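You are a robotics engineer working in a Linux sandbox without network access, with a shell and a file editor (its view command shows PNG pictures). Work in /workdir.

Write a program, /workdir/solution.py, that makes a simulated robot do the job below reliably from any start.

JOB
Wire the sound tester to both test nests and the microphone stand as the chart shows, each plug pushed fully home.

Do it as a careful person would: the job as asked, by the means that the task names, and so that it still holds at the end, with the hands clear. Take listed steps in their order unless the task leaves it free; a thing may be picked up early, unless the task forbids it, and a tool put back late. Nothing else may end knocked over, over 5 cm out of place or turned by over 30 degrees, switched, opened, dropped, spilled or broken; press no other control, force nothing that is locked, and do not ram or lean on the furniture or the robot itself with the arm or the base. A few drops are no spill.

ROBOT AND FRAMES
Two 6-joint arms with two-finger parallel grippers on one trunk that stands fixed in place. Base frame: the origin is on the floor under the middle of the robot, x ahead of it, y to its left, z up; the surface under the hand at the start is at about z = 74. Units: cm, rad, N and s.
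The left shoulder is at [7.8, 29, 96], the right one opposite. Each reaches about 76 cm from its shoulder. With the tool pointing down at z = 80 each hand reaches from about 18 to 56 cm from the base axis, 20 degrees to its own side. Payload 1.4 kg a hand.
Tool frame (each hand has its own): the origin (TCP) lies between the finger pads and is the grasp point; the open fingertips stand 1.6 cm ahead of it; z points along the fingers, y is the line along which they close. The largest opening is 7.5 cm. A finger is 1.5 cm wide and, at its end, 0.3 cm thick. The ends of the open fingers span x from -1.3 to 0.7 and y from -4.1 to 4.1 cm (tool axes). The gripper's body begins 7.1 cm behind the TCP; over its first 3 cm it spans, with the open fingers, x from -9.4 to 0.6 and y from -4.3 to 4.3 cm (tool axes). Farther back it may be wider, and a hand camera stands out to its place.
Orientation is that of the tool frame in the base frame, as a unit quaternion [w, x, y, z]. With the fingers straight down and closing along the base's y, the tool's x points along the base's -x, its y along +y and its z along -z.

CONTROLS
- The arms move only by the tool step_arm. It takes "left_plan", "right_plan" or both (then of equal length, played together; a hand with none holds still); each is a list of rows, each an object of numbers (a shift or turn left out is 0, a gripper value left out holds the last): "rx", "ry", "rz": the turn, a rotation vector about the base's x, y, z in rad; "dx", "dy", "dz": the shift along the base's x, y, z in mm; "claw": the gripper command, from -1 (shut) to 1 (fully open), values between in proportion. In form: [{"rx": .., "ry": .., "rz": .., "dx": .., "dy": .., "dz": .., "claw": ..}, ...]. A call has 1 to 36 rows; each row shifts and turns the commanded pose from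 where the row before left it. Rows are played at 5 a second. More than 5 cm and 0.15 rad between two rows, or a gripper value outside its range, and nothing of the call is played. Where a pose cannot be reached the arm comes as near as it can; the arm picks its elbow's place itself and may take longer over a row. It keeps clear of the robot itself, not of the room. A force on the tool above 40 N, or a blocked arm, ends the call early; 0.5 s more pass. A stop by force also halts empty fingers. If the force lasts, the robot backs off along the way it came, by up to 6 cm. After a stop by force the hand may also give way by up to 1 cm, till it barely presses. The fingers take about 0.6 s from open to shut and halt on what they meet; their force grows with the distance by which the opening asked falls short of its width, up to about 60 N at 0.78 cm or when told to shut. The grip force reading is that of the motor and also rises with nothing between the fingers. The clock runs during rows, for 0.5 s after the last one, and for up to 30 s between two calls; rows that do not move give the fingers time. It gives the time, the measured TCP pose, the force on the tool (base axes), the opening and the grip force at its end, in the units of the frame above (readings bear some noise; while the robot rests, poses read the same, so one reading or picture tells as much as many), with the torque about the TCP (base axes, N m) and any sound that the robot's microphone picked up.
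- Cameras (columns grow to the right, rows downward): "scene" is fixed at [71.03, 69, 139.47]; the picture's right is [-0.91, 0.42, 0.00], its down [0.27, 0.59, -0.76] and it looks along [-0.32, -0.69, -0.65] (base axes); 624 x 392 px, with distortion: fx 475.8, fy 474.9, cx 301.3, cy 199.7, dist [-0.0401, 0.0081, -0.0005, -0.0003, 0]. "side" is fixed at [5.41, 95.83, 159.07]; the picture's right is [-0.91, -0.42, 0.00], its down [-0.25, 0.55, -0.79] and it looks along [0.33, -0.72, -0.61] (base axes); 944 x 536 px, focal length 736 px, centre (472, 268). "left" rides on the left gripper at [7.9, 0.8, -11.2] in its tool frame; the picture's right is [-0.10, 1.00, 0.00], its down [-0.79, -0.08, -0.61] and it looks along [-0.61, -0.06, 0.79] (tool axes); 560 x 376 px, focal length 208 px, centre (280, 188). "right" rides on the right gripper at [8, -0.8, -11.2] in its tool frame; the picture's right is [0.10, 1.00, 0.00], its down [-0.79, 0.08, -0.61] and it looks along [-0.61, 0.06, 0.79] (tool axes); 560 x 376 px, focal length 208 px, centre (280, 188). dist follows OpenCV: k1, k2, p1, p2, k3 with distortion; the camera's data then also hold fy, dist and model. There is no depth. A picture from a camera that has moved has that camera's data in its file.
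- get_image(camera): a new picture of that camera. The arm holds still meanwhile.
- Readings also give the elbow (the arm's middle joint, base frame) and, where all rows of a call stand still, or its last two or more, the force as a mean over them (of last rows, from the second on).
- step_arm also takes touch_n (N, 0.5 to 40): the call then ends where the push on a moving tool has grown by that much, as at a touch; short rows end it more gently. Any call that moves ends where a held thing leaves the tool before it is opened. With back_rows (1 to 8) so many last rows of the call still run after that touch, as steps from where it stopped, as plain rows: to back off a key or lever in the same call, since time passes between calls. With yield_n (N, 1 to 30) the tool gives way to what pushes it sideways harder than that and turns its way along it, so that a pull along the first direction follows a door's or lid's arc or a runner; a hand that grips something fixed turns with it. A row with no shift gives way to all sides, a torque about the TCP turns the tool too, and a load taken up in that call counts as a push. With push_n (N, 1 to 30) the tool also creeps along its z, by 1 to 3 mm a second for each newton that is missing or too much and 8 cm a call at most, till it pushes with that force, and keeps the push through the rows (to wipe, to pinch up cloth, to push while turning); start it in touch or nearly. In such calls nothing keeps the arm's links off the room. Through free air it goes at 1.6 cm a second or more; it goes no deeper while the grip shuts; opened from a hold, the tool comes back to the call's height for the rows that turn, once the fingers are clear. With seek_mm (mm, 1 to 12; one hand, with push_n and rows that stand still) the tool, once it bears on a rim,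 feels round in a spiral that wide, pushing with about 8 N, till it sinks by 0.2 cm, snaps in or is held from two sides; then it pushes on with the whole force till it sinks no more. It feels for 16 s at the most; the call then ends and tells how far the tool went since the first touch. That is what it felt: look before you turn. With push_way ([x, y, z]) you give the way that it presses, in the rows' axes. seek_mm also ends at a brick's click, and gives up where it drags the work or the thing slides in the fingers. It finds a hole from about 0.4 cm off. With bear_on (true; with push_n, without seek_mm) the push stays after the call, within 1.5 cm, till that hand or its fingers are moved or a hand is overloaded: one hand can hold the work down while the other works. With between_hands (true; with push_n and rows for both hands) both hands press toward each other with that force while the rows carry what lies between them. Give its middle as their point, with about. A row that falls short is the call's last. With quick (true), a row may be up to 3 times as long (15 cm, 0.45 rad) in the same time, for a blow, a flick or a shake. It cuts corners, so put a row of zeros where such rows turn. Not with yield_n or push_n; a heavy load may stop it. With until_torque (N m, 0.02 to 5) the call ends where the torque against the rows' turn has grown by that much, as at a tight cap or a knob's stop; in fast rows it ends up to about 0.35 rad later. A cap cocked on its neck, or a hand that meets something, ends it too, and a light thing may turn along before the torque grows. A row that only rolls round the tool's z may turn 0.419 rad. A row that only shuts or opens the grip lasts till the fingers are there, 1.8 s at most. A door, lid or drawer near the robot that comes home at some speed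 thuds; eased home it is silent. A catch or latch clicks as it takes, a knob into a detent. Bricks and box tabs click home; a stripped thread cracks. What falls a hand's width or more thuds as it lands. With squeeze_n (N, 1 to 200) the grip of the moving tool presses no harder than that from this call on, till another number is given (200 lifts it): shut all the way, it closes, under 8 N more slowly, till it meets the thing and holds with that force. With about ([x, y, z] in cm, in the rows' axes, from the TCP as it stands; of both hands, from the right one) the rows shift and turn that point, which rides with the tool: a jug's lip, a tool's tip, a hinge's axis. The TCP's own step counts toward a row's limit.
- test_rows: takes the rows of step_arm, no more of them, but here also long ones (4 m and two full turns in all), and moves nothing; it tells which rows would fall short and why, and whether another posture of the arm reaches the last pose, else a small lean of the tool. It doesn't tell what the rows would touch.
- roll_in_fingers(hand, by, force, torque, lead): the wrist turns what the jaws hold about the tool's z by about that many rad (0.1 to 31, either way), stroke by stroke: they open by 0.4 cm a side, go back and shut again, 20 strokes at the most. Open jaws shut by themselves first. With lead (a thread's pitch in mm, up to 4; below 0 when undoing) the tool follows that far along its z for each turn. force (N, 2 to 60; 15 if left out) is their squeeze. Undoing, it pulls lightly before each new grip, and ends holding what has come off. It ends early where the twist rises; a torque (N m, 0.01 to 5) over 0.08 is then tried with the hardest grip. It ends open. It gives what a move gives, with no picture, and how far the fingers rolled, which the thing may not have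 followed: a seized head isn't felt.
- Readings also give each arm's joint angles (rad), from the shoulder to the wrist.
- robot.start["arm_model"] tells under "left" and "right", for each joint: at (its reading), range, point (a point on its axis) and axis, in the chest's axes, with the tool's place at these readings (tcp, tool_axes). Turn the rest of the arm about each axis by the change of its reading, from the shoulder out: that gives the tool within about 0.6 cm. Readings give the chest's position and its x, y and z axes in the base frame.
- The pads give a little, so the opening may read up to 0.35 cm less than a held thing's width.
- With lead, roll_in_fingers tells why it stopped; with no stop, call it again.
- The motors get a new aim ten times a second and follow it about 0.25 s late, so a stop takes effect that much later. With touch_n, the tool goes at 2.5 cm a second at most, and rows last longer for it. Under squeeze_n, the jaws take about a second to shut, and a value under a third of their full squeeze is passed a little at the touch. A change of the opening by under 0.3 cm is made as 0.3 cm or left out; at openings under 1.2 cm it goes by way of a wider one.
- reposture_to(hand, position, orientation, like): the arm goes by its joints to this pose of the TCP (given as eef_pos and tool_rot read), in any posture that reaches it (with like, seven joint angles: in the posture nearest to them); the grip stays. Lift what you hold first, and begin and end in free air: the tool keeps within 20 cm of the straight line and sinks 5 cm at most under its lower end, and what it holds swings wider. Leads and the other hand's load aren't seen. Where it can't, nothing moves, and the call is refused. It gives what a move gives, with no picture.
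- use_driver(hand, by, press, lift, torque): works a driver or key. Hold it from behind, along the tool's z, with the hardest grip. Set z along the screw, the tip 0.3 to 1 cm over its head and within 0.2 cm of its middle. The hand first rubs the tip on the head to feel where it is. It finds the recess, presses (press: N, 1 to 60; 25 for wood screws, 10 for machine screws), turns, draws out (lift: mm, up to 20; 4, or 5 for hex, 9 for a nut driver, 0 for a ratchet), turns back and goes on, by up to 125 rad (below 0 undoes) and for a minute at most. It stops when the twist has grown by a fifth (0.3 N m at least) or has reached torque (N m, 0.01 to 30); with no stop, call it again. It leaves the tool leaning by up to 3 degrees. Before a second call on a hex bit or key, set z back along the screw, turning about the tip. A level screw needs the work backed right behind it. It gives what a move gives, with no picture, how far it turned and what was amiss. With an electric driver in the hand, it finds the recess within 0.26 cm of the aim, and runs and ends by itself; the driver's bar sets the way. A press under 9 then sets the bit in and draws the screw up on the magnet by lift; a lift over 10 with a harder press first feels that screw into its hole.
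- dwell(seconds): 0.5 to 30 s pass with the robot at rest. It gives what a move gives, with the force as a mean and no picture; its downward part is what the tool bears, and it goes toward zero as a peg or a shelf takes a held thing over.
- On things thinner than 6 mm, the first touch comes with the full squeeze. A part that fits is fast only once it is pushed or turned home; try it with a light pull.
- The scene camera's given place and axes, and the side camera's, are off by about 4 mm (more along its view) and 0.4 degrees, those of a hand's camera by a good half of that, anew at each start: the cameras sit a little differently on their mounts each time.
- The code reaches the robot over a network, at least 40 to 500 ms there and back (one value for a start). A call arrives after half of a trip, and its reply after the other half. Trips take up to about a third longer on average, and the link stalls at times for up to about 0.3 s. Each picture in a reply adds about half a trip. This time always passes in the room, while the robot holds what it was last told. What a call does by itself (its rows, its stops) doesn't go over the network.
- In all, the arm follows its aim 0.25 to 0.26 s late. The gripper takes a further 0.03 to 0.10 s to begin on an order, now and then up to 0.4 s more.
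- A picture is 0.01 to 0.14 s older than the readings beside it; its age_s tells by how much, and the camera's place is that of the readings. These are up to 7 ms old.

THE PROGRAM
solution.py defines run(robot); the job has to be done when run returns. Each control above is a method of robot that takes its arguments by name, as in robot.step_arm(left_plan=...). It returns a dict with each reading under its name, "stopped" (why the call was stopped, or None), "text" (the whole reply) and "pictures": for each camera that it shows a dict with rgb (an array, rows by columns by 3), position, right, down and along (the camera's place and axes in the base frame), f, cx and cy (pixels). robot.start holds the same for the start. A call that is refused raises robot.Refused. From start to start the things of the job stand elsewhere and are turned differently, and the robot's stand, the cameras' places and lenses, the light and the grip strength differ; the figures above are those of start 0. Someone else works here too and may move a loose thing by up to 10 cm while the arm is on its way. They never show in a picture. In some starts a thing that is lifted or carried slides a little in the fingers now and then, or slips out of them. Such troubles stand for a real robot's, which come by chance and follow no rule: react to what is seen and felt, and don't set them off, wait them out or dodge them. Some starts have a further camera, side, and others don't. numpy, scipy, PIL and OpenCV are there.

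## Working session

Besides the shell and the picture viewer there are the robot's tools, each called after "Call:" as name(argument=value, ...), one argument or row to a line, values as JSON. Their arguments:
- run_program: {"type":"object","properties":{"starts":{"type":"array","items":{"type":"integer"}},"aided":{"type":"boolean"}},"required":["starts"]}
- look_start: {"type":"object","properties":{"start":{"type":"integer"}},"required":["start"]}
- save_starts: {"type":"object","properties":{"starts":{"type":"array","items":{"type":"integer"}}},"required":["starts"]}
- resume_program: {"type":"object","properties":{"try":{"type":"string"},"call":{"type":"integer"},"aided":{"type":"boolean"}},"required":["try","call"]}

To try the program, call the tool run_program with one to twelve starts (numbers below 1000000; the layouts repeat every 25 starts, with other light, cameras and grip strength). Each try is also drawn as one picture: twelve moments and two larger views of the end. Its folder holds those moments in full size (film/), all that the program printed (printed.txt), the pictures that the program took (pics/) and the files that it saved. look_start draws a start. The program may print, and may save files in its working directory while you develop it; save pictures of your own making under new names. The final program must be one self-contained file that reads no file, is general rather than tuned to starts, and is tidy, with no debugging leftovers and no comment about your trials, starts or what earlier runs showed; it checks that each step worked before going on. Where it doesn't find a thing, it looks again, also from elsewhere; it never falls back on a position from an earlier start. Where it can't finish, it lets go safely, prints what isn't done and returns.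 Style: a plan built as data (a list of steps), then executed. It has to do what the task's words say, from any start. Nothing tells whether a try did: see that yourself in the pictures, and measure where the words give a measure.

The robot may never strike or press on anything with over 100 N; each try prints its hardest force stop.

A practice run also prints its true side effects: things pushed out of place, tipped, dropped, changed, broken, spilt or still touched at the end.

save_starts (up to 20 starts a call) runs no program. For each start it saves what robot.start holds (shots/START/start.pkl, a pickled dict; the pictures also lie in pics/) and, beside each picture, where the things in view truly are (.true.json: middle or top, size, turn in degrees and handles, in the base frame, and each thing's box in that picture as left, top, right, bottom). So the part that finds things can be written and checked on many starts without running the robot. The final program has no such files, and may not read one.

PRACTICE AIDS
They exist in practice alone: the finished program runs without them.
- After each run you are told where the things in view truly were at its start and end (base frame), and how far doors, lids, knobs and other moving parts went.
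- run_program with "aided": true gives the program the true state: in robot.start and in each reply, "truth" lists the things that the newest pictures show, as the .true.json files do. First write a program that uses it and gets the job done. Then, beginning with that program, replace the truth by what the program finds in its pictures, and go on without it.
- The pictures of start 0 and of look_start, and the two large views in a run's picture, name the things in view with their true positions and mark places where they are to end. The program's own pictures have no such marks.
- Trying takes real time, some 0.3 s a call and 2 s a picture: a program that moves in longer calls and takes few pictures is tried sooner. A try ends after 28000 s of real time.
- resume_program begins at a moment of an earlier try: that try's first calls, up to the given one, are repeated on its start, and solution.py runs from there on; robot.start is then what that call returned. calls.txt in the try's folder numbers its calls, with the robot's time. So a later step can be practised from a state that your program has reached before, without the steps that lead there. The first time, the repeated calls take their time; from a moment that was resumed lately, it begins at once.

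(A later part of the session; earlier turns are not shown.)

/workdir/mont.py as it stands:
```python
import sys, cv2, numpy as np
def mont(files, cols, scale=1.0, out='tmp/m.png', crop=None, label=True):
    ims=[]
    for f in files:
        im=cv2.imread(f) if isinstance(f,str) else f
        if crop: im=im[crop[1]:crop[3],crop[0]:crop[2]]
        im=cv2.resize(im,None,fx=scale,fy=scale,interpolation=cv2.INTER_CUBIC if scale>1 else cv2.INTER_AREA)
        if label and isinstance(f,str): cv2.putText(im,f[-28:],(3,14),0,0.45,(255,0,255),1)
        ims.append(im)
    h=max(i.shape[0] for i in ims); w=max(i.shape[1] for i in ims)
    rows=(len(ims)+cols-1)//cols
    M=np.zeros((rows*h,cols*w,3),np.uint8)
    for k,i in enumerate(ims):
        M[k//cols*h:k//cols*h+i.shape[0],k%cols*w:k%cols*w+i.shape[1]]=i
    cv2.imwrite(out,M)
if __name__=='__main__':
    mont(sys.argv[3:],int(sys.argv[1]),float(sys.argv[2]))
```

```bash
cd /workdir; cat src/37_leads.py src/50_motion.py src/55_grips.py
```

```text
# ---------------------------------------------------------------- leads

CHART = [("tester MIC", "stand MIC"), ("tester POWER 2", "nest 2 POWER"), ("tester POWER 1", "nest 1 POWER"),
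         ("tester AUDIO 2", "nest 2 AUDIO"), ("tester AUDIO 1", "nest 1 AUDIO")]
SURE = 0.62  # score of a plug that is surely one


class Lead:
    """The lead that is to join two sockets."""

    def __init__(self, sockets):
        self.sockets, self.colour = sockets, SOCKETS[sockets[0]][2]
        self.place = np.mean([socket_place(name) for name in sockets], 0)
        self.loose = [None, None]  # its unplugged ends, as last seen
        self.seated = []
        self.stuck = set()  # the sockets in which an end stands without having snapped in
        self.tried = []  # the ways in which its ends have been taken up
        self.failures = dict.fromkeys(sockets, 0)  # at getting an end into each socket
        self.blocked = []  # the places on the boxes' edges at which an end wouldn't tilt

    def strain(self, plug):
        """How far this end would be from a seated one, as a share of the cable's length."""
        length = BODY_LENGTH + RELIEF_LENGTH
        return max([np.linalg.norm(socket_place(name) + UP * length - plug.at(-length)) for name in self.seated],
                   default=0) / CABLE_LENGTH

    def edges(self, socket, seated):
        """Places at which to tilt an end, the best first: near its socket, and clear of plugs and blocked places."""
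        def gaps(y, places):
            return np.abs([place[1] - y for place in places])

        def cost(edge):
            y = edge[1]
            barred = (abs(y - self.place[1]) > 18 or any(gaps(y, map(socket_place, self.seated)) > 25.3)
                      or any(gaps(y, map(socket_place, seated)) < 2.2))
            return barred, abs(y - socket_place(socket)[1]) + 5 * np.maximum(6 - gaps(y, self.blocked), 0).sum()

        return sorted((np.array([FRONT, y, high[2]]) for low, high, _ in BODIES.values()
                       for y in np.arange(low[1] + 1.3, high[1] - 1.25, 0.05)), key=cost)

    def sides(self, edge, y):
        """From how far aside to bring an end to an edge in one try after another, if the lead lies at this y."""
        gap = (socket_place(self.seated[0])[1] if self.seated else y) - edge[1]
        away = np.clip(23 - abs(gap), 0, 9) if self.seated else 9
        return np.copysign(1, gap) * np.array([0, 9, -away, 9])

    def surprise(self, plugs):
        """How unlikely it is that these are its loose ends now; None stands for an end that isn't seen."""
        def rarity(*gaps):
            return np.log1p(sum(np.sum(np.square(gap)) for gap in gaps))

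        def relation(a, b):
            axes = np.array([a.way, a.aside])
            return np.r_[axes @ (b.middle - a.middle), 3 * axes @ b.way]

        doubt = moved = 0
        for old, new in zip(self.loose, plugs):
            if new is None:
                doubt += 8
            else:
                doubt += 10 * max(0.75 - new.score, 0) + 10 * (self.strain(new) > 1.1)
                moved += (rarity(new.middle - old.middle, 2 * (new.way - old.way)) if old
                          else rarity((new.middle - self.place)[1] / 15))
        if len(plugs) == 2 and all(plugs):
            if all(self.loose):
                moved = min(moved, 2.5 + 2 * rarity(relation(*plugs) - relation(*self.loose)))
            else:  # a lead is laid out with its ends side by side
                moved += rarity(np.abs(relation(*plugs)) - [0, 5, 3, 0])
        return doubt + moved


def share_out(leads, plugs):
    """The likeliest sharing of plugs among the loose ends of leads of their colour."""
    def shares(lead):
        picks = set(itertools.permutations([*range(len(plugs)), -1, -1], len(lead.loose)))
        return [(lead.surprise([(plugs + [None])[i] for i in pick]), pick) for pick in sorted(picks)]

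    def cost(choice):
        taken = [i for _, pick in choice for i in pick if i >= 0]
        return sum(surprise for surprise, _ in choice) if len(set(taken)) == len(taken) else np.inf

    return [[(plugs + [None])[i] for i in pick] for _, pick in min(itertools.product(*map(shares, leads)), key=cost)]


def distinct(plugs):
    """The best of each set of sightings of one plug."""
    kept = []
    for plug in sorted(plugs, key=lambda plug: -plug.score):
        if all(line_gap(plug.body, other.body) > 0.9 for other in kept):
            kept.append(plug)
    return kept


def clutter(views, points):
    """For points on the bench: 1 where a lead lies, 0 where it is bare, and a half where no view shows it."""
    least = np.full(np.shape(points)[:-1], 2.0)
    for view in views:
        leads = np.max([paint_map(view, colour) for colour in PLUG_RADIUS], 0)
        least = np.where(view.sees(points), np.minimum(least, sample(leads, view.project(points))), least)
    return np.where(least > 1, 0.5, least)


def beside(plug, alongs, asides):
    """A grid of points around a lying plug."""
    along, aside = (m.reshape(-1, 1) for m in np.meshgrid(alongs, asides))
    return plug.nose + along * plug.way + aside * plug.aside


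def crowding(views, plug):
    """How much lies where the fingers have to go."""
    asides = np.outer([-1, 1], PLUG_RADIUS[plug.colour] + np.array([0.5, 0.75, 1.0]))
    return clutter(views, beside(plug, np.linspace(-2.8, -0.2, 9), asides)).mean()


# ---------------------------------------------------------------- motion

OPEN = 2.4  # cm between the fingers on their way to a plug
STIFFNESS = np.array([80.0, 80, 80, 10, 10, 10]) * 100  # N cm per rad
PLAY = np.array([8.0, 15, 14, 15, 11, 11]) / 1000  # rad by which friction keeps a joint behind its command


def claw(opening):
    return float(np.clip(opening / 3.75 - 1, -1, 1))


def glide(arm, start, end, speed):
    """Poses from start to end, one for each row, easing in and out. Wide turns go the way that the joints can."""
    shift, spin = end[0] - start[0], turn_between(start[1], end[1])
    first, last = (arm.solve(*pose, arm.zero)[0] for pose in (start, end))
    wide = np.linalg.norm(spin) > 1.2
    angle = max(np.linalg.norm(spin), wide * np.abs(last - first).max())
    count = int(np.ceil(1.3 * max(np.linalg.norm(shift) / speed, angle / min(0.05 * speed, 0.13), 0.1)))
    shares = [t - 0.3 * np.sin(2 * np.pi * t) / (2 * np.pi) for t in np.arange(1, count + 1) / count]
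    return [(start[0] + s * shift, arm.truly(first + s * (last - first))[1] if wide else turn(s * spin) @ start[1])
            for s in shares]


class Rig:
    """Moves the arms in the station's frame, making up for their softness and friction."""

    def __init__(self, robot):
        self.robot = robot
        self.arms = [Arm(name, robot.start) for name in HANDS]
        self.heard = set()  # a plug snaps as it goes home, and pops as it comes out

    def listen(self, reply):
        self.heard |= {sound for sound in ("snap", "pop") if re.search("heard:.*" + sound, reply["text"])}

    def take(self, reply):
        self.listen(reply)
        for arm in self.arms:
            arm.take_reading(reply)

    def send(self, arm, rows, **options):
        for first in range(0, len(rows), 36):
            reply = self.robot.step_arm(**{arm.name + "_plan": rows[first:first + 36]}, **options)
            self.take(reply)
            if reply["stopped"]:
                arm.command = arm.as_read(arm.q)[:2]
                raise Stopped(reply["stopped"])

    def grip(self, arm, opening, squeeze=200):
        self.send(arm, [{"claw": claw(opening)}] + [{"dx": 0.0}] * 3, squeeze_n=squeeze)

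    def take_hold(self, arm, held):
        self.grip(arm, 0)
        log('    shut %.2f' % arm.opening)  #D
        arm.held = held
        arm.check_hold()

    def let_go(self, arm):
        arm.held = None
        self.grip(arm, OPEN)

    def play(self, arm, angles, opening=None):
        """Command these joint angles, one set a row, then let the arm settle."""
        rows = []
        for q in angles:
            p, R, _ = arm.as_read(np.clip(q, *arm.limits.T))
            shift, spin = p - arm.command[0], turn_between(arm.command[1], R)
            count = int(max(np.linalg.norm(shift) / 4.9, np.linalg.norm(spin) / 0.148)) + 1
            rows += [dict(zip(("dx", "dy", "dz", "rx", "ry", "rz"), (np.r_[10 * shift, spin] / count).tolist()))] * count
            arm.command = p, R
        if opening is not None:
            rows[0] = dict(rows[0], claw=claw(opening))
        self.send(arm, rows + [{"dx": 0.0}] * 2)

    def lead(self, arm, poses):
        """Commands that take the arm through the poses, the last aim, and which way each joint ends up going."""
        q, anchor, way, angles = arm.q, arm.q, np.zeros(6), []
        for p, R in poses:
            q = arm.solve(p, R, q)[0]
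            moved = np.abs(q - anchor) > 0.002
            way, anchor = np.where(moved, np.sign(q - anchor), way), np.where(moved, q, anchor)
            angles.append(q + arm.sag + way * PLAY)
        return angles, q, way

    def move(self, arm, *waypoints, speed=3.5, opening=None, within=None, free=True):
        """Go through the waypoints; with within, correct the last till it is met to so many cm."""
        for _ in range(5):
            stops = (arm.pose,) + waypoints
            poses = [pose for start, end in zip(stops, stops[1:]) for pose in glide(arm, start, end, speed)]
            angles, aim, way = self.lead(arm, poses)
            self.play(arm, angles, opening)
            SPY.misses.append((SPY.n, np.linalg.norm(arm.pose[0] - arm.truly(aim)[0]), arm.force, free))  #D
            if np.linalg.norm(arm.pose[0] - arm.truly(aim)[0]) > 2.5 or arm.force > 15:
                self.settle(arm)
                raise Stopped("something holds the hand back")
            if free:
                arm.sag = np.clip(arm.sag + 0.7 * (aim - arm.q) * np.abs(way), -0.08, 0.08)
            miss = np.linalg.norm(arm.pose[0] - waypoints[-1][0])
            if within is None or miss < within:
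                break
            waypoints, opening = waypoints[-1:], None
        return miss

    def back_out(self, arm):
        """Take the hand low onto the open bench, out from under any cable that arches over it."""
        p, R = arm.pose
        self.move(arm, (np.r_[min(p[0], -8), p[1], max(p[2], 4.8)], R),
                  (np.r_[min(p[0], -16), p[1], 4.8], tool_axes(0, 0)), speed=2.5, free=False)

    def press(self, arm, poses, forces, point=np.zeros(3), way=-UP):
        """Go through the poses, one a row, pushing this way at a point of the tool with these forces."""
        angles = self.lead(arm, poses)[0]
        _, R, J = arm.truly(arm.q)
        give = J.T @ np.r_[way, np.cross(R @ point, way)] / STIFFNESS
        self.play(arm, [q + force * give for q, force in zip(angles, forces)])

    def settle(self, arm):
        """Make the arm's command the pose at which it stands."""
        p, R, _ = arm.as_read(arm.q)
        x, y, z, w = Rotation.from_matrix(R).as_quat().tolist()
        self.take(self.robot.reposture_to(hand=arm.name, position=p.tolist(), orientation=[w, x, y, z]))
        arm.command = p, R

    def picture(self, camera):
        reply = self.robot.get_image(camera=camera)
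        self.listen(reply)
        return reply["pictures"][camera]

    def look(self, arm, loaded=False):
        view = arm.own_view(self.picture(arm.name))
        view.quality = arm.locate(view, loaded)
        return view


# ---------------------------------------------------------------- grips


@dataclass(frozen=True)
class Grip:
    """A way to take a lying plug from above."""
    pitch: float
    pin_ahead: bool = False

    def pose(self, plug):
        """The tool's pose with the fingers on both sides of the plug, their tips level with its underside."""
        x, y, _ = plug.way if self.pin_ahead else -plug.way
        R = tool_axes(np.arctan2(y, x), self.pitch)
        p = plug.middle - 1.1 * R[:, 2]
        p[2] = plug.middle[2] - PLUG_RADIUS[plug.colour] - (FINGER[:2] @ R[2]).min() + 0.1
        return p, R

    def fits(self, arm, plug, seated, margin=0.05):
        """Whether the arm can take a plug so, clear of its trunk, the station and the plugs in the seated sockets."""
        p, R = self.pose(plug)
        bulk = arm.bulk(p, R, OPEN)
        ground = ground_height(bulk, 0.6 + 5 * margin, seated)
        return ((self.pitch <= 0 or p[0] > -16) and (bulk[:, 2] > ground + 0.5)[ground > plug.middle[2]].all()
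                and arm.reaches((p, R), margin) and arm.reaches((p + 6 * UP, R), 0.01))


GRIPS = [Grip(pitch, pin_ahead) for pin_ahead in (False, True) for pitch in (0.0, -0.3, 0.3, 0.6, 0.9)]


def in_fingers(plug, p, R):
    """A plug in the frame of the tool that has closed on it at this pose."""
    plug = plug.moved(-R.T @ p, R.T)
    way = unit(plug.way * [1, 0, 1])
    return replace(plug, nose=plug.middle * [1, 0, 1] + way * BODY_LENGTH / 2, way=way)


def free_spots(views, lead, plug):
    """Poses on the bench to which a plug can be taken, the best first: clear, and with the cable straight behind."""
    anchor = socket_place(lead.seated[0]) if lead.seated else plug.at(-14)
    spots, costs = [], []
    for x, y, yaw in itertools.product(np.arange(-26, -13, 1.5), np.arange(-38, 31, 2.0), np.arange(-6, 7) / 4):
        spot = Plug(plug.colour, np.array([x, y, PLUG_RADIUS[plug.colour]]), -heading(yaw), plug.score)
        distance = np.linalg.norm(spot.nose - plug.nose)
        if 3 < distance < 32 and lead.strain(spot) < 0.92:
            bend = wrap(np.arctan2(*(anchor - spot.middle)[1::-1]) - yaw)
            spots.append(spot)
            costs.append(0.1 * distance + 0.05 * abs(y - lead.place[1]) + 0.2 * abs(x + 21) + 0.5 * abs(yaw)
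                         + 2 * max(abs(bend) - 0.15, 0) + 0.5 * np.linalg.norm(spot.way - plug.way)
                         + 15 * max(lead.strain(spot) - 0.62, 0))
    areas = np.array([beside(spot, np.arange(-4, 2, 0.4), np.arange(-2.4, 2.5, 0.4)) for spot in spots])
    return [spots[i] for i in np.argsort(costs + 40 * clutter(views, areas).mean(1))]


@dataclass
class Fetch:
    """A way to take up an end of a lead."""
    end: int
    arm: Arm
    grip: Grip
    place: np.ndarray
    onward: bool  # to the socket; else it is laid down elsewhere, for another grip or the other arm
```

```bash
cd /workdir; cat src/20_view.py src/35_plugs.py; sed -n 1,60p src/30_station.py; cat mk.sh; ls; ls runs 2>/dev/null | tail -5
```

```text
# ---------------------------------------------------------------- pictures

class View:
    """A picture with its camera; the columns of R are right, down and along."""

    def __init__(self, data):
        self.p = np.array(data["position"], float)
        self.R = Rotation.from_matrix(np.array([data["right"], data["down"], data["along"]]).T).as_matrix()
        self.K = np.array([[data["f"], 0, data["cx"] - 0.5], [0, data.get("fy", data["f"]), data["cy"] - 0.5],
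                           [0, 0, 1.0]])
        self.dist = np.array(data.get("dist", np.zeros(5)), float)
        self.rgb = np.asarray(data["rgb"], np.float32)
        self.lab = cv2.cvtColor(self.rgb / 255, cv2.COLOR_RGB2Lab)
        self.free = np.ones(self.rgb.shape[:2], np.float32)
        self.maps, self.quality = {}, 0.0

    def project(self, points, p=None, R=None):
        local = (points - (self.p if p is None else p)) @ (self.R if R is None else R)
        depth = np.maximum(local[..., 2], 1e-3)
        x, y = np.clip(local[..., 0] / depth, -3, 3), np.clip(local[..., 1] / depth, -3, 3)
        k1, k2, p1, p2, k3 = self.dist
        r = np.minimum(x * x + y * y, 1.0)
        gain = 1 + r * (k1 + r * (k2 + r * k3))
        x, y = x * gain + 2 * p1 * x * y + p2 * (r + 2 * x * x), y * gain + p1 * (r + 2 * y * y) + 2 * p2 * x * y
        return np.stack([x * self.K[0, 0] + self.K[0, 2], y * self.K[1, 1] + self.K[1, 2]], -1)

    def rays(self, pixels):
        flat = cv2.undistortPoints(np.reshape(pixels, (-1, 1, 2)).astype(float), self.K, self.dist)[:, 0]
        return unit(np.c_[flat, np.ones(len(flat))] @ self.R.T).reshape(np.shape(pixels)[:-1] + (3,))

    def sees(self, points):
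        return sample(self.free, self.project(points)) > 0.99


def sample(image, pixels):
    """Interpolated values at pixels of any shape; zero outside the image."""
    flat = np.reshape(pixels, (-1, 2)).astype(np.float32)
    padded = np.pad(flat, ((0, 1024 - len(flat) % 1024), (0, 0))).reshape(-1, 1024, 2)
    values = cv2.remap(image, padded, None, cv2.INTER_LINEAR)
    return values.reshape((-1,) + image.shape[2:])[:len(flat)].reshape(np.shape(pixels)[:-1] + image.shape[2:])


def across(view, points, tangents):
    """Pixels of points on edges, and the edges' normals in the picture."""
    pixels = view.project(points)
    along = unit(view.project(points + 0.05 * tangents) - pixels)
    return pixels, np.stack([along[:, 1], -along[:, 0]], -1)


def find_edges(view, pixels, normals, reach, contrast=None, spread=1.5):
    """Offset along each normal to the likeliest edge, and a weight for it.

    contrast is the expected direction of the colour step, or zero where it is unknown."""
    steps = np.arange(-reach - 1, reach + 1.01, 0.5)
    side = np.stack([-normals[:, 1], normals[:, 0]], -1)
    places = pixels[:, None] + steps[None, :, None] * normals[:, None]
    profile = np.mean([sample(view.lab, places + t * side[:, None]) for t in np.linspace(-spread, spread, 5)], 0)
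    slope = ndimage.gaussian_filter1d(profile, 1.4, axis=1, order=1, mode="nearest") * 2
    strength = np.linalg.norm(slope, axis=2)
    if contrast is not None:
        strength = np.where(contrast.any(1)[:, None], np.einsum("nsc,nc->ns", slope, contrast), strength)
    peak = np.zeros(strength.shape, bool)
    peak[:, 2:-2] = (strength[:, 2:-2] >= strength[:, 1:-3]) & (strength[:, 2:-2] > strength[:, 3:-1])
    merit = np.where(peak, np.sqrt(np.maximum(strength, 0)) * np.exp(-0.7 * (steps / reach) ** 2), 0)
    best, rows = np.clip(merit.argmax(1), 1, len(steps) - 2), np.arange(len(pixels))
    a, b, c = (strength[rows, best + i] for i in (-1, 0, 1))
    offset = steps[best] + np.clip(0.25 * (a - c) / np.minimum(a - 2 * b + c, -1e-6), -0.5, 0.5)
    clear = (sample(view.free, places[:, [0, -1]]) > 0.99).all(1)
    return offset, np.clip((b - 1.0) / 4.0, 0, 1) * (merit.max(1) > 0) * clear


def fit_edges(place, start, prior, information, pixels, normals, weights, scale):
    """Robust least squares for the parameters with which place() puts its pixels on the found edges."""
    x = start.copy()
    for _ in range(5):
        now = place(x)
        error = ((now - pixels) * normals).sum(1)
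        jacobian = np.stack([((place(x + d) - now) * normals).sum(1) for d in 1e-4 * np.eye(len(x))], 1) / 1e-4
        w = weights / (1 + (error / scale) ** 2) ** 2
        normal = (jacobian.T * w) @ jacobian + information
        x = x - np.linalg.solve(normal, (jacobian.T * w) @ error + information @ (x - prior))
    return x, normal, ((place(x) - pixels) * normals).sum(1)


def tint(rgb):
    """Colour apart from brightness, and a little of the brightness."""
    total = rgb.sum(-1) + 40
    return np.stack([(rgb[..., 0] - rgb[..., 1]) / total, (rgb[..., 2] - (rgb[..., 0] + rgb[..., 1]) / 2) / total,
                     0.1 * np.log(total)], -1).astype(np.float32)




# ---------------------------------------------------------------- plugs

PLUG_RADIUS = {"red": 0.6, "white": 0.6, "yellow": 0.7}
PIN_LENGTH = {"red": 1.0, "white": 1.4, "yellow": 3.0}
PIN_RADIUS = {"red": 0.27, "white": 0.18, "yellow": 0.32}
BODY_LENGTH, RELIEF_LENGTH, CABLE_LENGTH = 3.0, 1.0, 34.0


@dataclass
class Plug:
    colour: str
    nose: np.ndarray  # middle of the body's front face
    way: np.ndarray  # in which the pin points
    score: float = 0.0

    def at(self, along):
        return self.nose + np.multiply.outer(along, self.way)

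    @property
    def middle(self):
        return self.at(-BODY_LENGTH / 2)

    @property
    def body(self):
        return self.at(np.linspace(0, -BODY_LENGTH, 7))

    @property
    def tip(self):
        return self.at(PIN_LENGTH[self.colour])

    @property
    def aside(self):
        return unit(np.cross(UP, self.way))

    @property
    def dip(self):
        """The angle by which the pin points down."""
        return -np.arcsin(self.way[2])

    def moved(self, p, R):
        return Plug(self.colour, p + R @ self.nose, R @ self.way, self.score)


def paint_map(view, colour):
    """For each pixel, how like the bench or a lead of this colour it is, from 0 to 1."""
    if colour not in view.maps:
        rgb = cv2.GaussianBlur(view.rgb, (0, 0), 0.6)
        red, blue = np.moveaxis(tint(rgb)[..., :2], -1, 0)
        if colour == "bench":
            like = np.minimum((-red - 0.015) / 0.03, (0.13 - blue) / 0.03)
        elif colour == "red":
            like = np.minimum((red + 0.02) / 0.26, (blue + 0.36) / 0.1)
        elif colour == "yellow":
            bleached = np.interp(rgb[..., 1], (205, 250), (1, 3))
            like = np.minimum((-blue * bleached - 0.06) / 0.16, (0.24 - red) / 0.08)
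        else:
            size = int(np.clip(4.0 * view.K[0, 0] / view.p[2], 21, 61)) | 1
            level = np.log(np.minimum(rgb[..., 0], 1.15 * rgb[..., 2]) + 20)
            ground = cv2.morphologyEx(level, cv2.MORPH_OPEN, np.ones((size, size)))
            top = cv2.dilate(level, np.ones((size // 4, size // 4)))
            like = np.minimum((level - ground) / np.maximum(top - ground, 0.45) * 1.6 - 0.35,
                              (0.17 - np.hypot(red, blue)) / 0.07)
        view.maps[colour] = np.float32(np.clip(like, 0, 1))
    return view.maps[colour]


def lead_map(view, colour):
    """Evidence for a lead of this colour, from -0.5 to 0.5; none where the gripper or another lead is in the way."""
    if ("lead", colour) not in view.maps:
        others = np.max([paint_map(view, other) for other in ("red", "yellow") if other != colour], 0)
        hidden = np.maximum(1 - view.free, cv2.dilate(others, np.ones((2, 2))) * (1 - paint_map(view, colour)))
        view.maps["lead", colour] = paint_map(view, colour) * (1 - hidden) + 0.5 * hidden - 0.5
    return view.maps["lead", colour]


def plug_likeness(view, colour, noses, ways):
    """How well a plug at each of these poses matches the picture: about 1 for a plug in clear view."""
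    radius, pin = PLUG_RADIUS[colour], PIN_LENGTH[colour]
    sideways = unit(np.cross(ways, noses - view.p))

    def share(alongs, offsets):
        s, t = (m.ravel()[:, None, None] for m in np.meshgrid(alongs, offsets))
        return 0.5 + sample(lead_map(view, colour), view.project(noses + s * ways + t * sideways)).mean(0)

    body = np.linspace(-2.75, -0.25, 6)
    filled = np.minimum(np.minimum(share(body, [0.25 - radius]), share(body, [radius - 0.25])), share(body, [0]))
    ends = share([-2.75, -0.25], [0.25 - radius, radius - 0.25])
    flanks = share(body, [-radius - 0.25, radius + 0.25])
    shoulders = share([0.45, -3.7], [-0.6, 0.6])
    behind = share([-3.5, -3.8], [-0.2, 0, 0.2]) + share([-4.4, -4.8], [0])
    ahead = share([0.5, 0.8], [-0.22, 0, 0.22]) + share([pin + 0.4, pin + 0.8], [0])
    return filled * (0.3 + 0.5 * ends - 0.35 * flanks - 0.35 * shoulders + 0.125 * (behind - ahead))


def plug_outline(plug, eye):
    """Points on a plug's outline as seen from eye, their tangents, and the directions out of the plug."""
    radius, ray = PLUG_RADIUS[plug.colour], unit(plug.middle - eye)
    side = unit(np.cross(plug.way, ray))
    back = np.cross(plug.way, side) * np.sign(plug.way @ ray)
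    outline = []
    for sign in (-1, 1):
        outline += [(plug.at(s) + sign * radius * side, plug.way, sign * side) for s in np.linspace(-2.7, -0.3, 9)]
        for along, out in ((0, 1), (-BODY_LENGTH, -1)):
            for share in (0.62, 0.72, 0.82):
                rim = sign * share * side + out * np.sqrt(1 - share ** 2) * back
                outline.append((plug.at(along) + radius * rim, np.cross(plug.way, rim), out * plug.way))
    return (np.array(m) for m in zip(*outline))


def fit_plug(views, plug, reaches):
    """Move the plug till its outline lies on the pictures' edges. With one view, its height and dip stay."""
    colour = cv2.cvtColor(np.float32([[PAINT[plug.colour], PAINT["bench"]]]) / 255, cv2.COLOR_RGB2Lab)[0]
    doubt = np.array([0.3, 0.3, 0.3, 0.15, 0.25] if len(views) > 1 else [0.3, 0.3, 0.001, 0.15, 0.001])

    def change(x):
        R = turn(x[3] * UP) @ turn(x[4] * plug.aside)
        return plug.middle + x[:3] - R @ plug.middle, R

    def edges(view, reach):
        p, R = change(x)
        points, tangents, outward = plug_outline(plug, (view.p - p) @ R)
        pixels, normals = across(view, p + points @ R.T, tangents @ R.T)
        normals *= np.sign(((view.project(p + (points + 0.1 * outward) @ R.T) - pixels) * normals).sum(1))[:, None]
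        offset, weights = find_edges(view, pixels, normals, reach, np.tile(unit(colour[1] - colour[0]), (len(points), 1)), 0.5)
        return points, pixels + offset[:, None] * normals, normals, weights

    def place(x):
        p, R = change(x)
        return np.concatenate([view.project(p + points @ R.T) for view, points in zip(views, outlines)])

    x = np.zeros(5)
    for reach in reaches:
        outlines, *found = zip(*(edges(view, reach) for view in views))
        pixels, normals, weights = map(np.concatenate, found)
        x, _, error = fit_edges(place, x, np.zeros(5), np.diag(doubt ** -2.0), pixels, normals, weights, 0.35 * reach + 0.3)
    return plug.moved(*change(x)), np.mean((np.abs(error) < 1.2) & (weights > 0))


def sighting(view, plug):
    """The plug in a new view, at its known height and dip; None if it is no longer about where it was."""
    def at_height(seen):
        return view.p + (seen.middle - view.p) * (plug.middle - view.p)[2] / (seen.middle - view.p)[2]

    seen = min(find_plugs(view, [plug.colour]), key=lambda seen: np.linalg.norm(at_height(seen) - plug.middle), default=None)
    if seen is None or np.linalg.norm(at_height(seen) - plug.middle) > 2.0 or seen.way @ plug.way < 0.6:
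        return None
    way = turn(plug.dip * seen.aside) @ seen.way
    return fit_plug([view], Plug(plug.colour, at_height(seen) + way * BODY_LENGTH / 2, way, seen.score), (3, 2, 2))[0]


def in_depth(views, sightings):
    """A plug's pose in space from its sightings in two views."""
    rays = unit(np.array([plug.middle - view.p for view, plug in zip(views, sightings)]))
    lengths = np.linalg.lstsq(rays.T * [1, -1], views[1].p - views[0].p, rcond=None)[0]
    middle, way = views[0].p + lengths[0] * rays[0], unit(sightings[0].way + sightings[1].way)
    return fit_plug(views, replace(sightings[0], nose=middle + way * BODY_LENGTH / 2, way=way), (4, 3, 2, 2))[0]


def line_gap(a, b):
    """Least distance between two sets of points."""
    return np.linalg.norm(a[:, None] - b[None], axis=2).min()


def find_plugs(view, colours=tuple(PLUG_RADIUS)):
    """The plugs that lie on the bench."""
    return [plug for colour in colours for plug in plugs_of_colour(view, colour)]


def plugs_of_colour(view, colour):
    radius = PLUG_RADIUS[colour]
    thickness = cv2.distanceTransform(np.uint8(paint_map(view, colour) * view.free > 0.5), cv2.DIST_L2, 5)
    rows, columns = np.nonzero((thickness > 1.5) & (thickness >= cv2.dilate(thickness, np.ones((3, 3)))))
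    if len(rows) == 0:
        return []
    rays = view.rays(np.c_[columns, rows])
    distance = cast(view.p - UP * radius, rays)[0]
    seeds, width = view.p + rays * distance[:, None], thickness[rows, columns] * distance / view.K[0, 0]
    ring = seeds[:, None] + 1.8 * np.array([heading(angle) for angle in np.arange(16) * np.pi / 8])
    keep = ((width > 0.33) & (width < 2.0) & (rays[:, 2] < -0.3) & (np.abs(seeds[:, :2] - [-12, 0]) < [28, 60]).all(1)
            & (np.abs(seeds[:, 2] - radius) < 0.2) & (ground_height(seeds) == 0)
            & (sample(paint_map(view, "bench") + 0.5 * (1 - view.free), view.project(ring)).mean(1) > 0.3))
    seeds = seeds[keep][np.unique(np.round(seeds[keep] / 0.4), axis=0, return_index=True)[1]]
    ways = np.repeat([heading(angle) for angle in np.arange(36) * np.pi / 18], 7, axis=0)
    leads = ways * np.tile(np.linspace(0.6, 2.4, 7), 36)[:, None]
    guesses = []
    for seed in seeds:
        scores = plug_likeness(view, colour, seed + leads, ways)
        guesses.append(Plug(colour, seed + leads[scores.argmax()], ways[scores.argmax()], scores.max()))
    plugs = []
    for guess in sorted(guesses, key=lambda plug: -plug.score):
        if guess.score > 0.35 and all(line_gap(guess.body, plug.body) > 0.8 for plug in plugs):
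            plug, edges = fit_plug([view], guess, (3, 2, 2))
            plug.score = plug_likeness(view, colour, plug.nose[None], plug.way[None])[0] * min(edges + 0.1, 1)
            if plug.score > 0.35 and all(line_gap(plug.body, other.body) > 0.8 for other in plugs):
                plugs.append(plug)
    return plugs


def rear_corners(view, mount, held, shifts):
    """For each shift of a held plug along its axis, how clearly its body ends there, dark between the fingers."""
    def light(along, side):
        points = held.at(shifts - BODY_LENGTH + along) + [0, side * (PLUG_RADIUS[held.colour] - 0.15), 0]
        return np.log(sample(view.lab, view.project(points, *mount))[:, 0] + 10)

    return np.mean([light(-reach, side) - light(reach, side) for side in (-1, 1) for reach in (0.06, 0.12, 0.2)], 0)
# ---------------------------------------------------------------- the station

# Build of the station in cm. Origin: on the bench under the tester's middle socket.
BODIES = {  # lowest corner, highest corner, colour
    "nest 1": ((-3.0, 15.8, 0.1), (16.0, 28.2, 4.2), (55, 95, 160)),
    "tester": ((-3.0, -12.0, 0.1), (19.4, 12.0, 4.8), (180, 185, 182)),
    "nest 2": ((-3.0, -28.2, 0.1), (16.0, -15.8, 4.2), (215, 120, 40)),
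    "stand": ((-3.0, -37.1, 0.1), (11.9, -31.3, 4.2), (55, 55, 60)),
}
SPEAKERS = [((6.3, y - 5.3, 4.2), (15.3, y + 5.3, 9.0)) for y in (22.0, -22.0)]
SOCKETS = {  # body, place along the row, colour
    "nest 1 AUDIO": ("nest 1", 24.6, "white"), "nest 1 POWER": ("nest 1", 19.4, "red"),
    "tester POWER 1": ("tester", 9.0, "red"), "tester AUDIO 1": ("tester", 4.5, "white"),
    "tester AUDIO 2": ("tester", 0.0, "white"), "tester POWER 2": ("tester", -4.5, "red"),
    "tester MIC": ("tester", -9.0, "yellow"), "nest 2 POWER": ("nest 2", -19.4, "red"),
    "nest 2 AUDIO": ("nest 2", -24.6, "white"), "stand MIC": ("stand", -34.2, "yellow"),
}
FRONT, RING_RADIUS, BEVEL = -3.0, 1.12, 0.28
BENCH = 74.0  # about, above the floor
PAINT = {"red": (190, 55, 55), "white": (225, 225, 222), "yellow": (220, 185, 50), "bench": (40, 85, 72)}


def socket_place(name):
    body, y, _ = SOCKETS[name]
    return np.array([0.0, y, BODIES[body][1][2]])


def ground_height(points, margin=0.0, seated=()):
    """Height of what stands under points: the bench, the station's bodies, or the plugs in the seated sockets."""
    height = np.zeros(np.shape(points)[:-1])
    plugs = [(socket_place(name) - [0.7, 1.5, 0], socket_place(name) + [0.7, 1.5, 5.0]) for name in seated]
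    for low, high, *_ in list(BODIES.values()) + SPEAKERS + plugs:
        over = ((points[..., :2] > np.subtract(low[:2], margin)) & (points[..., :2] < np.add(high[:2], margin))).all(-1)
        height = np.maximum(height, over * high[2])
    return height


def cast(origin, rays):
    """Distance to, and colour of, what each ray meets on the bare station; NaN colour where unknown."""
    rays = np.where(np.abs(rays) < 1e-9, 1e-9, rays)
    distance = np.where(rays[..., 2] < 0, -origin[2] / rays[..., 2], 1e3)
    spot = origin + rays * distance[..., None]
    on_bench = (np.abs(spot[..., 0] + 6) < 26) & (np.abs(spot[..., 1] + 3) < 37)
    colour = np.where(on_bench[..., None], PAINT["bench"], np.nan)
    for low, high, paint in list(BODIES.values()) + [(*s, (np.nan,) * 3) for s in SPEAKERS]:
        a, b = (low - origin) / rays, (high - origin) / rays
        enter = np.minimum(a, b)
        near = enter.max(-1)
        hit = (near < np.maximum(a, b).min(-1)) & (near > 0) & (near < distance)
        distance = np.where(hit, near, distance)
        colour[hit] = np.where(enter[hit].argmax(-1) == 2, 1.0, 0.7)[:, None] * paint
    spot = origin + rays * distance[..., None]
    for name, (_, _, paint) in SOCKETS.items():
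        colour[np.linalg.norm(spot - socket_place(name), axis=-1) < RING_RADIUS] = PAINT[paint]
    return distance, colour


def station_edges(eye):
    """Points along the bodies' rounded edges and the sockets' rings, their tangents, and how far each is trusted."""
    points, tangents, outward = [], [], []
#!/bin/bash
# mk.sh [d]  -> solution.py (d: with the logging lines)
cd /workdir
if [ -n "$1" ]; then cat src/*.py exp/dbg.py > solution.py; else cat src/*.py | grep -v '#D$' > solution.py; fi
python3 -m py_compile solution.py && wc -l solution.py
__pycache__
a1.py
a10.py
a11.py
a12.py
a13.py
a14.py
a15.py
a16.py
a17.py
a18.py
a19.py
a2.py
a20.py
a21.py
a22.py
a23.py
a24.py
a25.py
a26.py
a27.py
a28.py
a29.py
a3.py
a30.py
a31.py
a32.py
a33.py
a34.py
a35.py
a36.py
a37.py
a38.py
a39.py
a4.py
a40.py
a41.py
a42.py
a43.py
a44.py
a45.py
a46.py
a47.py
a5.py
a6.py
a7.py
a8.py
a9.py
att.py
blk.py
cam.py
cl.py
dev.py
ed.py
exp
fin.py
ins.py
kin.py
mk.sh
mont.py
pics
pk.py
res.py
rolls.py
runs
rv.py
shots
solution.py
src
src_011
src_013
src_015
src_016
src_017
src_019
src_023
start0
tmp
v.py
023_start214
023_start216
023_start217
023_start221
023_start223
```

```bash
cd /workdir; cat att.py | head -40; python3 att.py 023 214 all | cut -c1-220 | tail -90; tail -5 runs/023_start214/printed.txt | cut -c1-300
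```

```text
"att.py run [starts|-] [all]: one line for each attempt that wasn't clean"
import glob,re,sys,math
for d in sorted(glob.glob('runs/*%s_start*'%sys.argv[1]),key=lambda d:int(d.split('start')[1])):
    st=d.split('start')[1]
    if len(sys.argv)>2 and sys.argv[2]!='-' and st not in sys.argv[2].split(','): continue
    clean=0
    for b in open(d+'/out.txt').read().split('== ')[1:]:
        L=b.split('\n'); name=L[0].split(' t=')[0].replace('tester','T').replace('nest ','N').replace('AUDIO','A').replace('POWER','P').replace(' ','')
        s=''
        for x in L:
            m=re.match(r' +(roll|relocate) (\w)\w+ (\S+) (\w+) #(\d+) \w\((.*?)\)',x)
            if m:
                s+='%s%s%s%s #%s (%s)'%('REL '*(m.group(1)!='roll'),m.group(2),m.group(3).replace('0.0',''),'P'*(m.group(4)=='True'),m.group(5),m.group(6)); t=re.search(r'est (\d+)',x); s+=' t'+t.group(1) if t else ''
                if '->' in x:
                    v=[float(v) for v in re.findall(r'-?[\d.]+',x.split('->')[1])]; s+='>(%.0f,%.0f,%.0f)'%(v[0],v[1],math.degrees(math.atan2(-v[4],-v[3])))
            m=re.match(r' +above.*crowd (\S+)',x)
            if m and float(m.group(1))>.08: s+=' cr'+m.group(1)
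            m=re.match(r' +contact \[(.*?)\]',x)
            if m: v=[float(v) for v in m.group(1).split()]; s+=' c%.1f'%v[2]+('/%.1f'%math.hypot(*v[:2]))*(math.hypot(*v[:2])>.45)
            m=re.match(r' +shut (\S+)',x)
            if m: s+=' o'+m.group(1)
            m=re.match(r' +pressed.*beta (\S+).*gap (\S+)',x)
            if m: s+=' b%.0fg%.1f'%(float(m.group(1)),float(m.group(2)))
        T=re.findall(r'sh (\S+) e(\d+)(?:.*true-est \[(.*?)\] tilt (\d+))?',b)
        pk=b.count('peck'); ok='snapped True' in b; f=re.findall(r'snapped \w+ (\d+)',b)
        if len(T)>1: s+=' |sh%s e%s'%T[1][:2]+(' x%s t%s'%(T[1][2].split()[0],T[1][3]) if T[1][2] else '')+' pk%d'%pk+(' F'+f[0] if f else '')
        ev=[re.sub(r'stopped in row|the force on the tool passed its limit at|\(the readings.*|the plug |the fingers ','',x.strip())[:44] for x in L if 'SETBACK' in x or x.startswith('STOP') or ('TEXT' in x and 'snap' not in x and 'stopped' not in x)]
        if ok and pk<4 and not ev and len(sys.argv)<4 and int(f[0])<25: clean+=1; continue
        print(st,name,s,'OK' if ok else '',';'.join(ev[:3]).replace('SETBACK','!'))
    print(st,'clean',clean)
214 standMIC r #16 (-25.9,-22.1,-1) t90 c-0.1 o1.29 b28g-0.0 |sh0.00 e14 x0.08 t0 pk1 F15 OK 
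214 TMIC r #68 (-25.5,-29.9,0) t90 c-0.0 o1.30 b16g0.7 b24g0.2 |sh0.03 e15 x-0.03 t4 pk1 F15 OK 
214 TP2 l #128 (-26.2,-6.2,-21) t89 c-0.1 o1.06 b30g0.1 |sh0.30 e15 x0.12 t0 pk1 F30  ! doesn't snap in
214 TP2 l #195 (-24.2,-3.3,-5) t88 c-0.1 o1.05 b29g0.1 |sh0.38 e15 x0.03 t1 pk1 F30  ! doesn't snap in
214 TP2 l #273 (-23.5,-0.4,-9) t91 c-0.1 o1.05 b31g0.1 |sh0.23 e15 x0.03 t1 pk1 F15 OK 
214 N2P   
214 N1P l #332 (-16.1,25.8,22) t91 c-0.1 o1.06 b30g0.1 |sh0.20 e16 x0.2 t1 pk1 F12 OK 
214 TP1 l #382 (-14.3,21.4,10) t91 c0.0 o1.06 b30g0.1 |sh0.15 e15 x0.06 t0 pk1 F12 OK 
214 TA2 l0.3 #431 (-12.3,-5.4,11) t86 c-0.1 o1.06 b28g0.1 |sh0.15 e13 x0.08 t2 pk1 F15 OK 
214 N2A r0.3 #484 (-13.6,-0.5,18) t86 c-0.0 o1.05 b30g0.2 |sh0.03 e15 x0.09 t2 pk1 F12 OK 
214 TA1 l #540 (-27.2,6.5,-28) t88 c-0.1 o1.06 b33g0.1 |sh0.08 e14 x-0.02 t4 pk1 F15 OK 
214 N1A l #588 (-23.3,12.0,-19) t90 c-0.1 o1.06 b28g0.2 b28g0.2 |sh0.10 e14 x0.19 t1 pk1 F12 OK 
214 N2P   
214 unplugTP2  o1.09  TEXT 657 heard: pop
214 TP2 l #680 (-22.8,17.0,21) t78 c-0.1 o1.08 b21g0.8 b22g0.8 b26g0.4 b28g0.3  ! something holds the hand back
214 TP2 l #743 (-18.0,9.3,29) t90 c-0.1 o1.05 b-5g0.1 b-5g0.1 |sh0.10 e13 x-0.68 t31 pk1 F30  ! doesn't snap in
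214 TP2 l #824 (-22.6,2.4,52) t90  ! isn't where it was
214 TP2 l-0.3 #850 (-22.7,2.4,53) t90  ! isn't where it was
214 TP2 REL lP #876 (-22.7,2.3,53) t90>(-22,-10,57)  ! isn't where it was
214 TP2 REL l-0.3P #902 (-22.7,2.3,52) t90>(-23,-8,57)  ! isn't where it was
214 TP2 l #928 (-22.7,2.3,52) t90  ! isn't where it was
214 TP2 l-0.3 #954 (-22.7,2.3,53) t90  ! isn't where it was
214 TP2 REL lP #980 (-22.7,2.3,52) t90>(-23,-8,57)  ! isn't where it was
214 TP2 REL l-0.3P #1006 (-22.7,2.3,52) t90>(-23,-8,57)  ! isn't where it was
214 TP2 l #1032 (-22.7,2.3,52) t90  ! isn't where it was
214 TP2 l-0.3 #1058 (-22.7,2.3,53) t90  ! isn't where it was
214 TP2 l #1084 (-19.6,5.8,-135) t90 c-0.0 o1.05 b-45g0.6 b-62g0.5 b-66g0.7 b-67g0.7 b-75g0.7 b-77g0.7 b-72g0.4 b-72g0.5  ! something holds the hand back;TEXT recover rise something holds the hand b
214 TP2 l #1171 (-17.4,7.8,-135) t90 c-0.0 o1.06 b-46g1.1 b-45g1.1  ! something holds the hand back;TEXT recover back_out something holds the ha
214 TP2 l #1222 (-19.3,6.7,90) t86 c-0.1 o1.06 b-9g0.4 b-8g0.4  ! something holds the hand back;TEXT recover rise something holds the hand b;TEXT recover back_out something holds the ha
214 TP2 REL lP #1275 (-21.5,2.0,71) t90>(-22,-4,71) c0.0 o1.06  
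214 TP2 l #1306 (-21.9,-3.7,68) t90 c-0.2 o1.06  ! something holds the hand back;TEXT recover rise something holds the hand b;STOP 1324  5 (left hand):  40 N 
214 TP2 REL lP #1351 (-22.6,-9.4,85) t90>(-23,-2,71) c0.0 o1.06  
214 TP2 l-0.3 #1380 (-22.8,-1.9,70) t90 c-0.0 o1.06  ! something holds the hand back;TEXT recover rise something holds the hand b;TEXT recover back_out something holds the ha
214 TP2 l-0.3 #1424 (-20.9,-9.9,76) t90 c-0.1 o1.06  ! something holds the hand back;TEXT recover rise something holds the hand b
214 TP2 l #1465 (-21.3,-2.0,58) t90 c-0.1 o1.06  ! something holds the hand back;TEXT recover rise something holds the hand b;TEXT recover back_out something holds the ha
214 clean 0
left arm: something holds the hand back
red lead: something holds the hand back
left arm: something holds the hand back
left arm: something holds the hand back
Not done: join tester POWER 2 to nest 2 POWER
```

```bash
cd /workdir; grep -n "== \|survey" runs/023_start214/out.txt | sed -n 1,45p | cut -c1-260; cat v.py
```

```text
1:  survey 1 [np.float64(0.93)] #10 y (-26,-27,-2)0.9 (-26,-22,-2)1.0 | r (-28,-11,-20)1.0 (-26,-6,-21)1.0 | r (-14,21,22)1.0 (-16,26,23)1.0 | w (-15,-1,19)0.8 (-14,-6,19)0.9 | w (-25,11,-29)0.9 (-27,7,-28)1.0
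2:  survey 1 [np.float64(0.92)] #12 y (-26,-27,-2)0.9 (-26,-22,-1)1.0 | r (-28,-11,-20)1.0 (-26,-6,-21)1.0 | r (-14,21,22)1.0 (-16,26,22)1.0 | w (-15,-1,20)0.8 (-14,-6,19)0.9 | w (-25,11,-28)0.9 (-27,7,-29)0.9
3:== stand MIC t=27 crowd [0.16 0.08]
28:  survey 1 [np.float64(0.91)] #64 y (-25,-30,0)1.0 | r (-28,-11,-21)1.0 (-26,-6,-21)1.0 | r (-14,21,22)1.0 (-16,26,23)1.0 | w (-15,-1,19)0.8 (-14,-6,20)0.9 | w (-25,11,-29)0.9 (-27,7,-28)0.9
29:== tester MIC t=114 crowd [0.04]
57:  survey 1 [np.float64(0.9)] #123 r (-28,-11,-20)1.0 (-26,-6,-21)1.0 | r (-14,21,22)1.0 (-16,26,22)1.0 | w (-15,-1,25)0.8 (-14,-6,36)0.9 | w (-25,11,-28)0.9 (-27,7,-28)1.0
58:== tester POWER 2 t=214 crowd [0.02 0.04]
89:  survey 2 [np.float64(0.9), np.float64(0.81)] #190 r (-5,-11,170)0.8 (-24,-3,-2)1.0 | r (-14,21,22)1.0 (-16,26,21)1.0 | w (-15,-1,30)0.8 (-14,-6,32)0.9 | w (-25,11,-28)0.9 (-27,7,-28)1.0
90:== tester POWER 2 t=350 crowd [0.1  0.02]
124:  survey 2 [np.float64(0.89), np.float64(0.84)] #268 r (-5,-12,159)0.8 (-24,-0,-9)1.0 | r (-14,21,21)1.0 (-16,26,22)1.0 | w (-17,-0,28)0.7 (-14,-6,32)0.9 | w (-25,11,-28)0.9 (-27,7,-29)0.9
125:== tester POWER 2 t=496 crowd [0.05 0.  ]
149:  survey 2 [np.float64(0.88), np.float64(0.83)] #326 r (-5,-11,119)0.7 | r (-14,21,23)1.0 (-16,26,22)1.0 | w (-13,-1,12)0.8 (-12,-5,10)0.8 | w (-25,11,-28)0.9 (-27,7,-28)1.0
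150:== nest 2 POWER t=602 crowd [0.03]
151:  survey 1 [np.float64(0.84)] #328 r (-5,-11,120)0.7 | r (-14,21,21)0.9 (-16,26,21)0.9 | w (-13,-1,12)0.8 (-12,-5,10)0.8 | w (-25,11,-28)0.9 (-27,7,-28)1.0
152:== nest 1 POWER t=605 crowd [0.03 0.02]
173:  survey 1 [np.float64(0.83)] #378 r (-5,-11,120)0.7 | r (-14,22,9)0.9 | w (-13,-1,12)0.8 (-12,-5,10)0.8 | w (-25,11,-28)0.9 (-27,7,-28)1.0
174:== tester POWER 1 t=685 crowd [0.06]
195:  survey 1 [np.float64(0.89)] #426 r (-5,-11,120)0.7 | w (-13,-1,25)0.7 (-12,-5,11)0.8 | w (-25,11,-29)0.9 (-27,7,-28)1.0
196:== tester AUDIO 2 t=764 crowd [0.43 0.02]
220:  survey 1 [np.float64(0.88)] #479 r (-5,-11,120)0.7 | w (-13,-0,20)0.9 | w (-25,11,-28)0.9 (-27,7,-28)0.9
221:== nest 2 AUDIO t=857 crowd [0.11]
245:  survey 1 [np.float64(0.79)] #535 r (-4,-14,89)0.8 | w (-25,11,-28)0.9 (-27,7,-28)0.8
246:== tester AUDIO 1 t=954 crowd [0.02 0.09]
269:  survey 1 [np.float64(0.8)] #584 r (-4,-14,89)0.7 | w (-23,12,-19)0.9
270:== nest 1 AUDIO t=1035 crowd [0.02]
292:  survey 2 [np.float64(0.85), np.float64(0.78)] #634 r (-4,-14,89)0.7
293:== nest 2 POWER t=1115 crowd [0.37]
294:== unplug tester POWER 2
303:  survey 6 [np.float64(0.84), np.float64(0.81), np.float64(0.82), np.float64(0.76), np.float64(0.8), np.float64(0.75)] #676 r (-24,19,-45)0.0 (-23,17,31)1.0
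304:== tester POWER 2 t=1201 crowd [0.06 0.  ]
317:  survey 6 [np.float64(0.85), np.float64(0.79), np.float64(0.85), np.float64(0.75), np.float64(0.8), np.float64(0.77)] #739 r (-24,19,-45)0.0 (-18,9,29)0.7
318:== tester POWER 2 t=1309 crowd [0. 0.]
350:  survey 6 [np.float64(0.83), np.float64(0.8), np.float64(0.84), np.float64(0.74), np.float64(0.79), np.float64(0.77)] #820 r (-24,19,-45)0.0 (-23,2,52)0.9
351:== tester POWER 2 t=1459 crowd [0. 0.]
355:  survey 6 [np.float64(0.86), np.float64(0.8), np.float64(0.84), np.float64(0.73), np.float64(0.79), np.float64(0.77)] #846 r (-24,19,-45)0.0 (-23,2,53)0.9
356:== tester POWER 2 t=1506 crowd [0. 0.]
360:  survey 6 [np.float64(0.85), np.float64(0.77), np.float64(0.82), np.float64(0.76), np.float64(0.81), np.float64(0.76)] #872 r (-24,19,-45)0.0 (-23,2,53)0.9
361:== tester POWER 2 t=1552 crowd [0. 0.]
365:  survey 6 [np.float64(0.84), np.float64(0.8), np.float64(0.85), np.float64(0.75), np.float64(0.81), np.float64(0.76)] #898 r (-24,19,-45)0.0 (-23,2,52)0.9
366:== tester POWER 2 t=1604 crowd [0. 0.]
370:  survey 6 [np.float64(0.85), np.float64(0.79), np.float64(0.82), np.float64(0.77), np.float64(0.8), np.float64(0.76)] #924 r (-24,19,-45)0.0 (-23,2,52)0.9
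371:== tester POWER 2 t=1657 crowd [0. 0.]
375:  survey 6 [np.float64(0.88), np.float64(0.77), np.float64(0.86), np.float64(0.74), np.float64(0.81), np.float64(0.77)] #950 r (-24,19,-45)0.0 (-23,2,53)0.9
376:== tester POWER 2 t=1703 crowd [0. 0.]
380:  survey 6 [np.float64(0.85), np.float64(0.78), np.float64(0.85), np.float64(0.73), np.float64(0.8), np.float64(0.77)] #976 r (-24,19,-45)0.0 (-23,2,52)0.9
"view pictures: v.py cols scale [cx0,y0,x1,y1] run:start:n[,n..] ...   (picture at or before call n; suffix + for the first after)"
import sys,glob,os
from mont import *
def pics(d):
    F=sorted((int(os.path.basename(f).split('_')[0]),f) for f in glob.glob(d+'/pics/*.png')); F=[f for k,f in F if k]
    N=[int(l.split()[0]) for l in open(d+'/calls.txt') if 'get_image' in l]
    return list(zip(N,F))
if __name__=='__main__':
  fs=[]; a=sys.argv[3:]; crop=None
  if a[0].startswith('c'): crop=tuple(map(int,a[0][1:].split(','))); a=a[1:]
  for x in a:
    run,st,ns=x.split(':'); P=pics(sorted(glob.glob('runs/*%s_start%s'%(run,st)))[-1])
    for n in ns.split(','):
        k,f=[p for p in P if p[0]>int(n[:-1])][0] if n[-1]=='+' else [p for p in P if p[0]<=int(n)][-1]
        im=cv2.imread(f)
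        if crop: im=im[crop[1]:crop[3],crop[0]:crop[2]].copy()
        cv2.putText(im,'%s:%d %s'%(st,k,f.split('_')[-1][0]),(3,13),0,.45,(255,0,255),1); fs.append(im)
  mont(fs,int(sys.argv[1]),float(sys.argv[2]))
```

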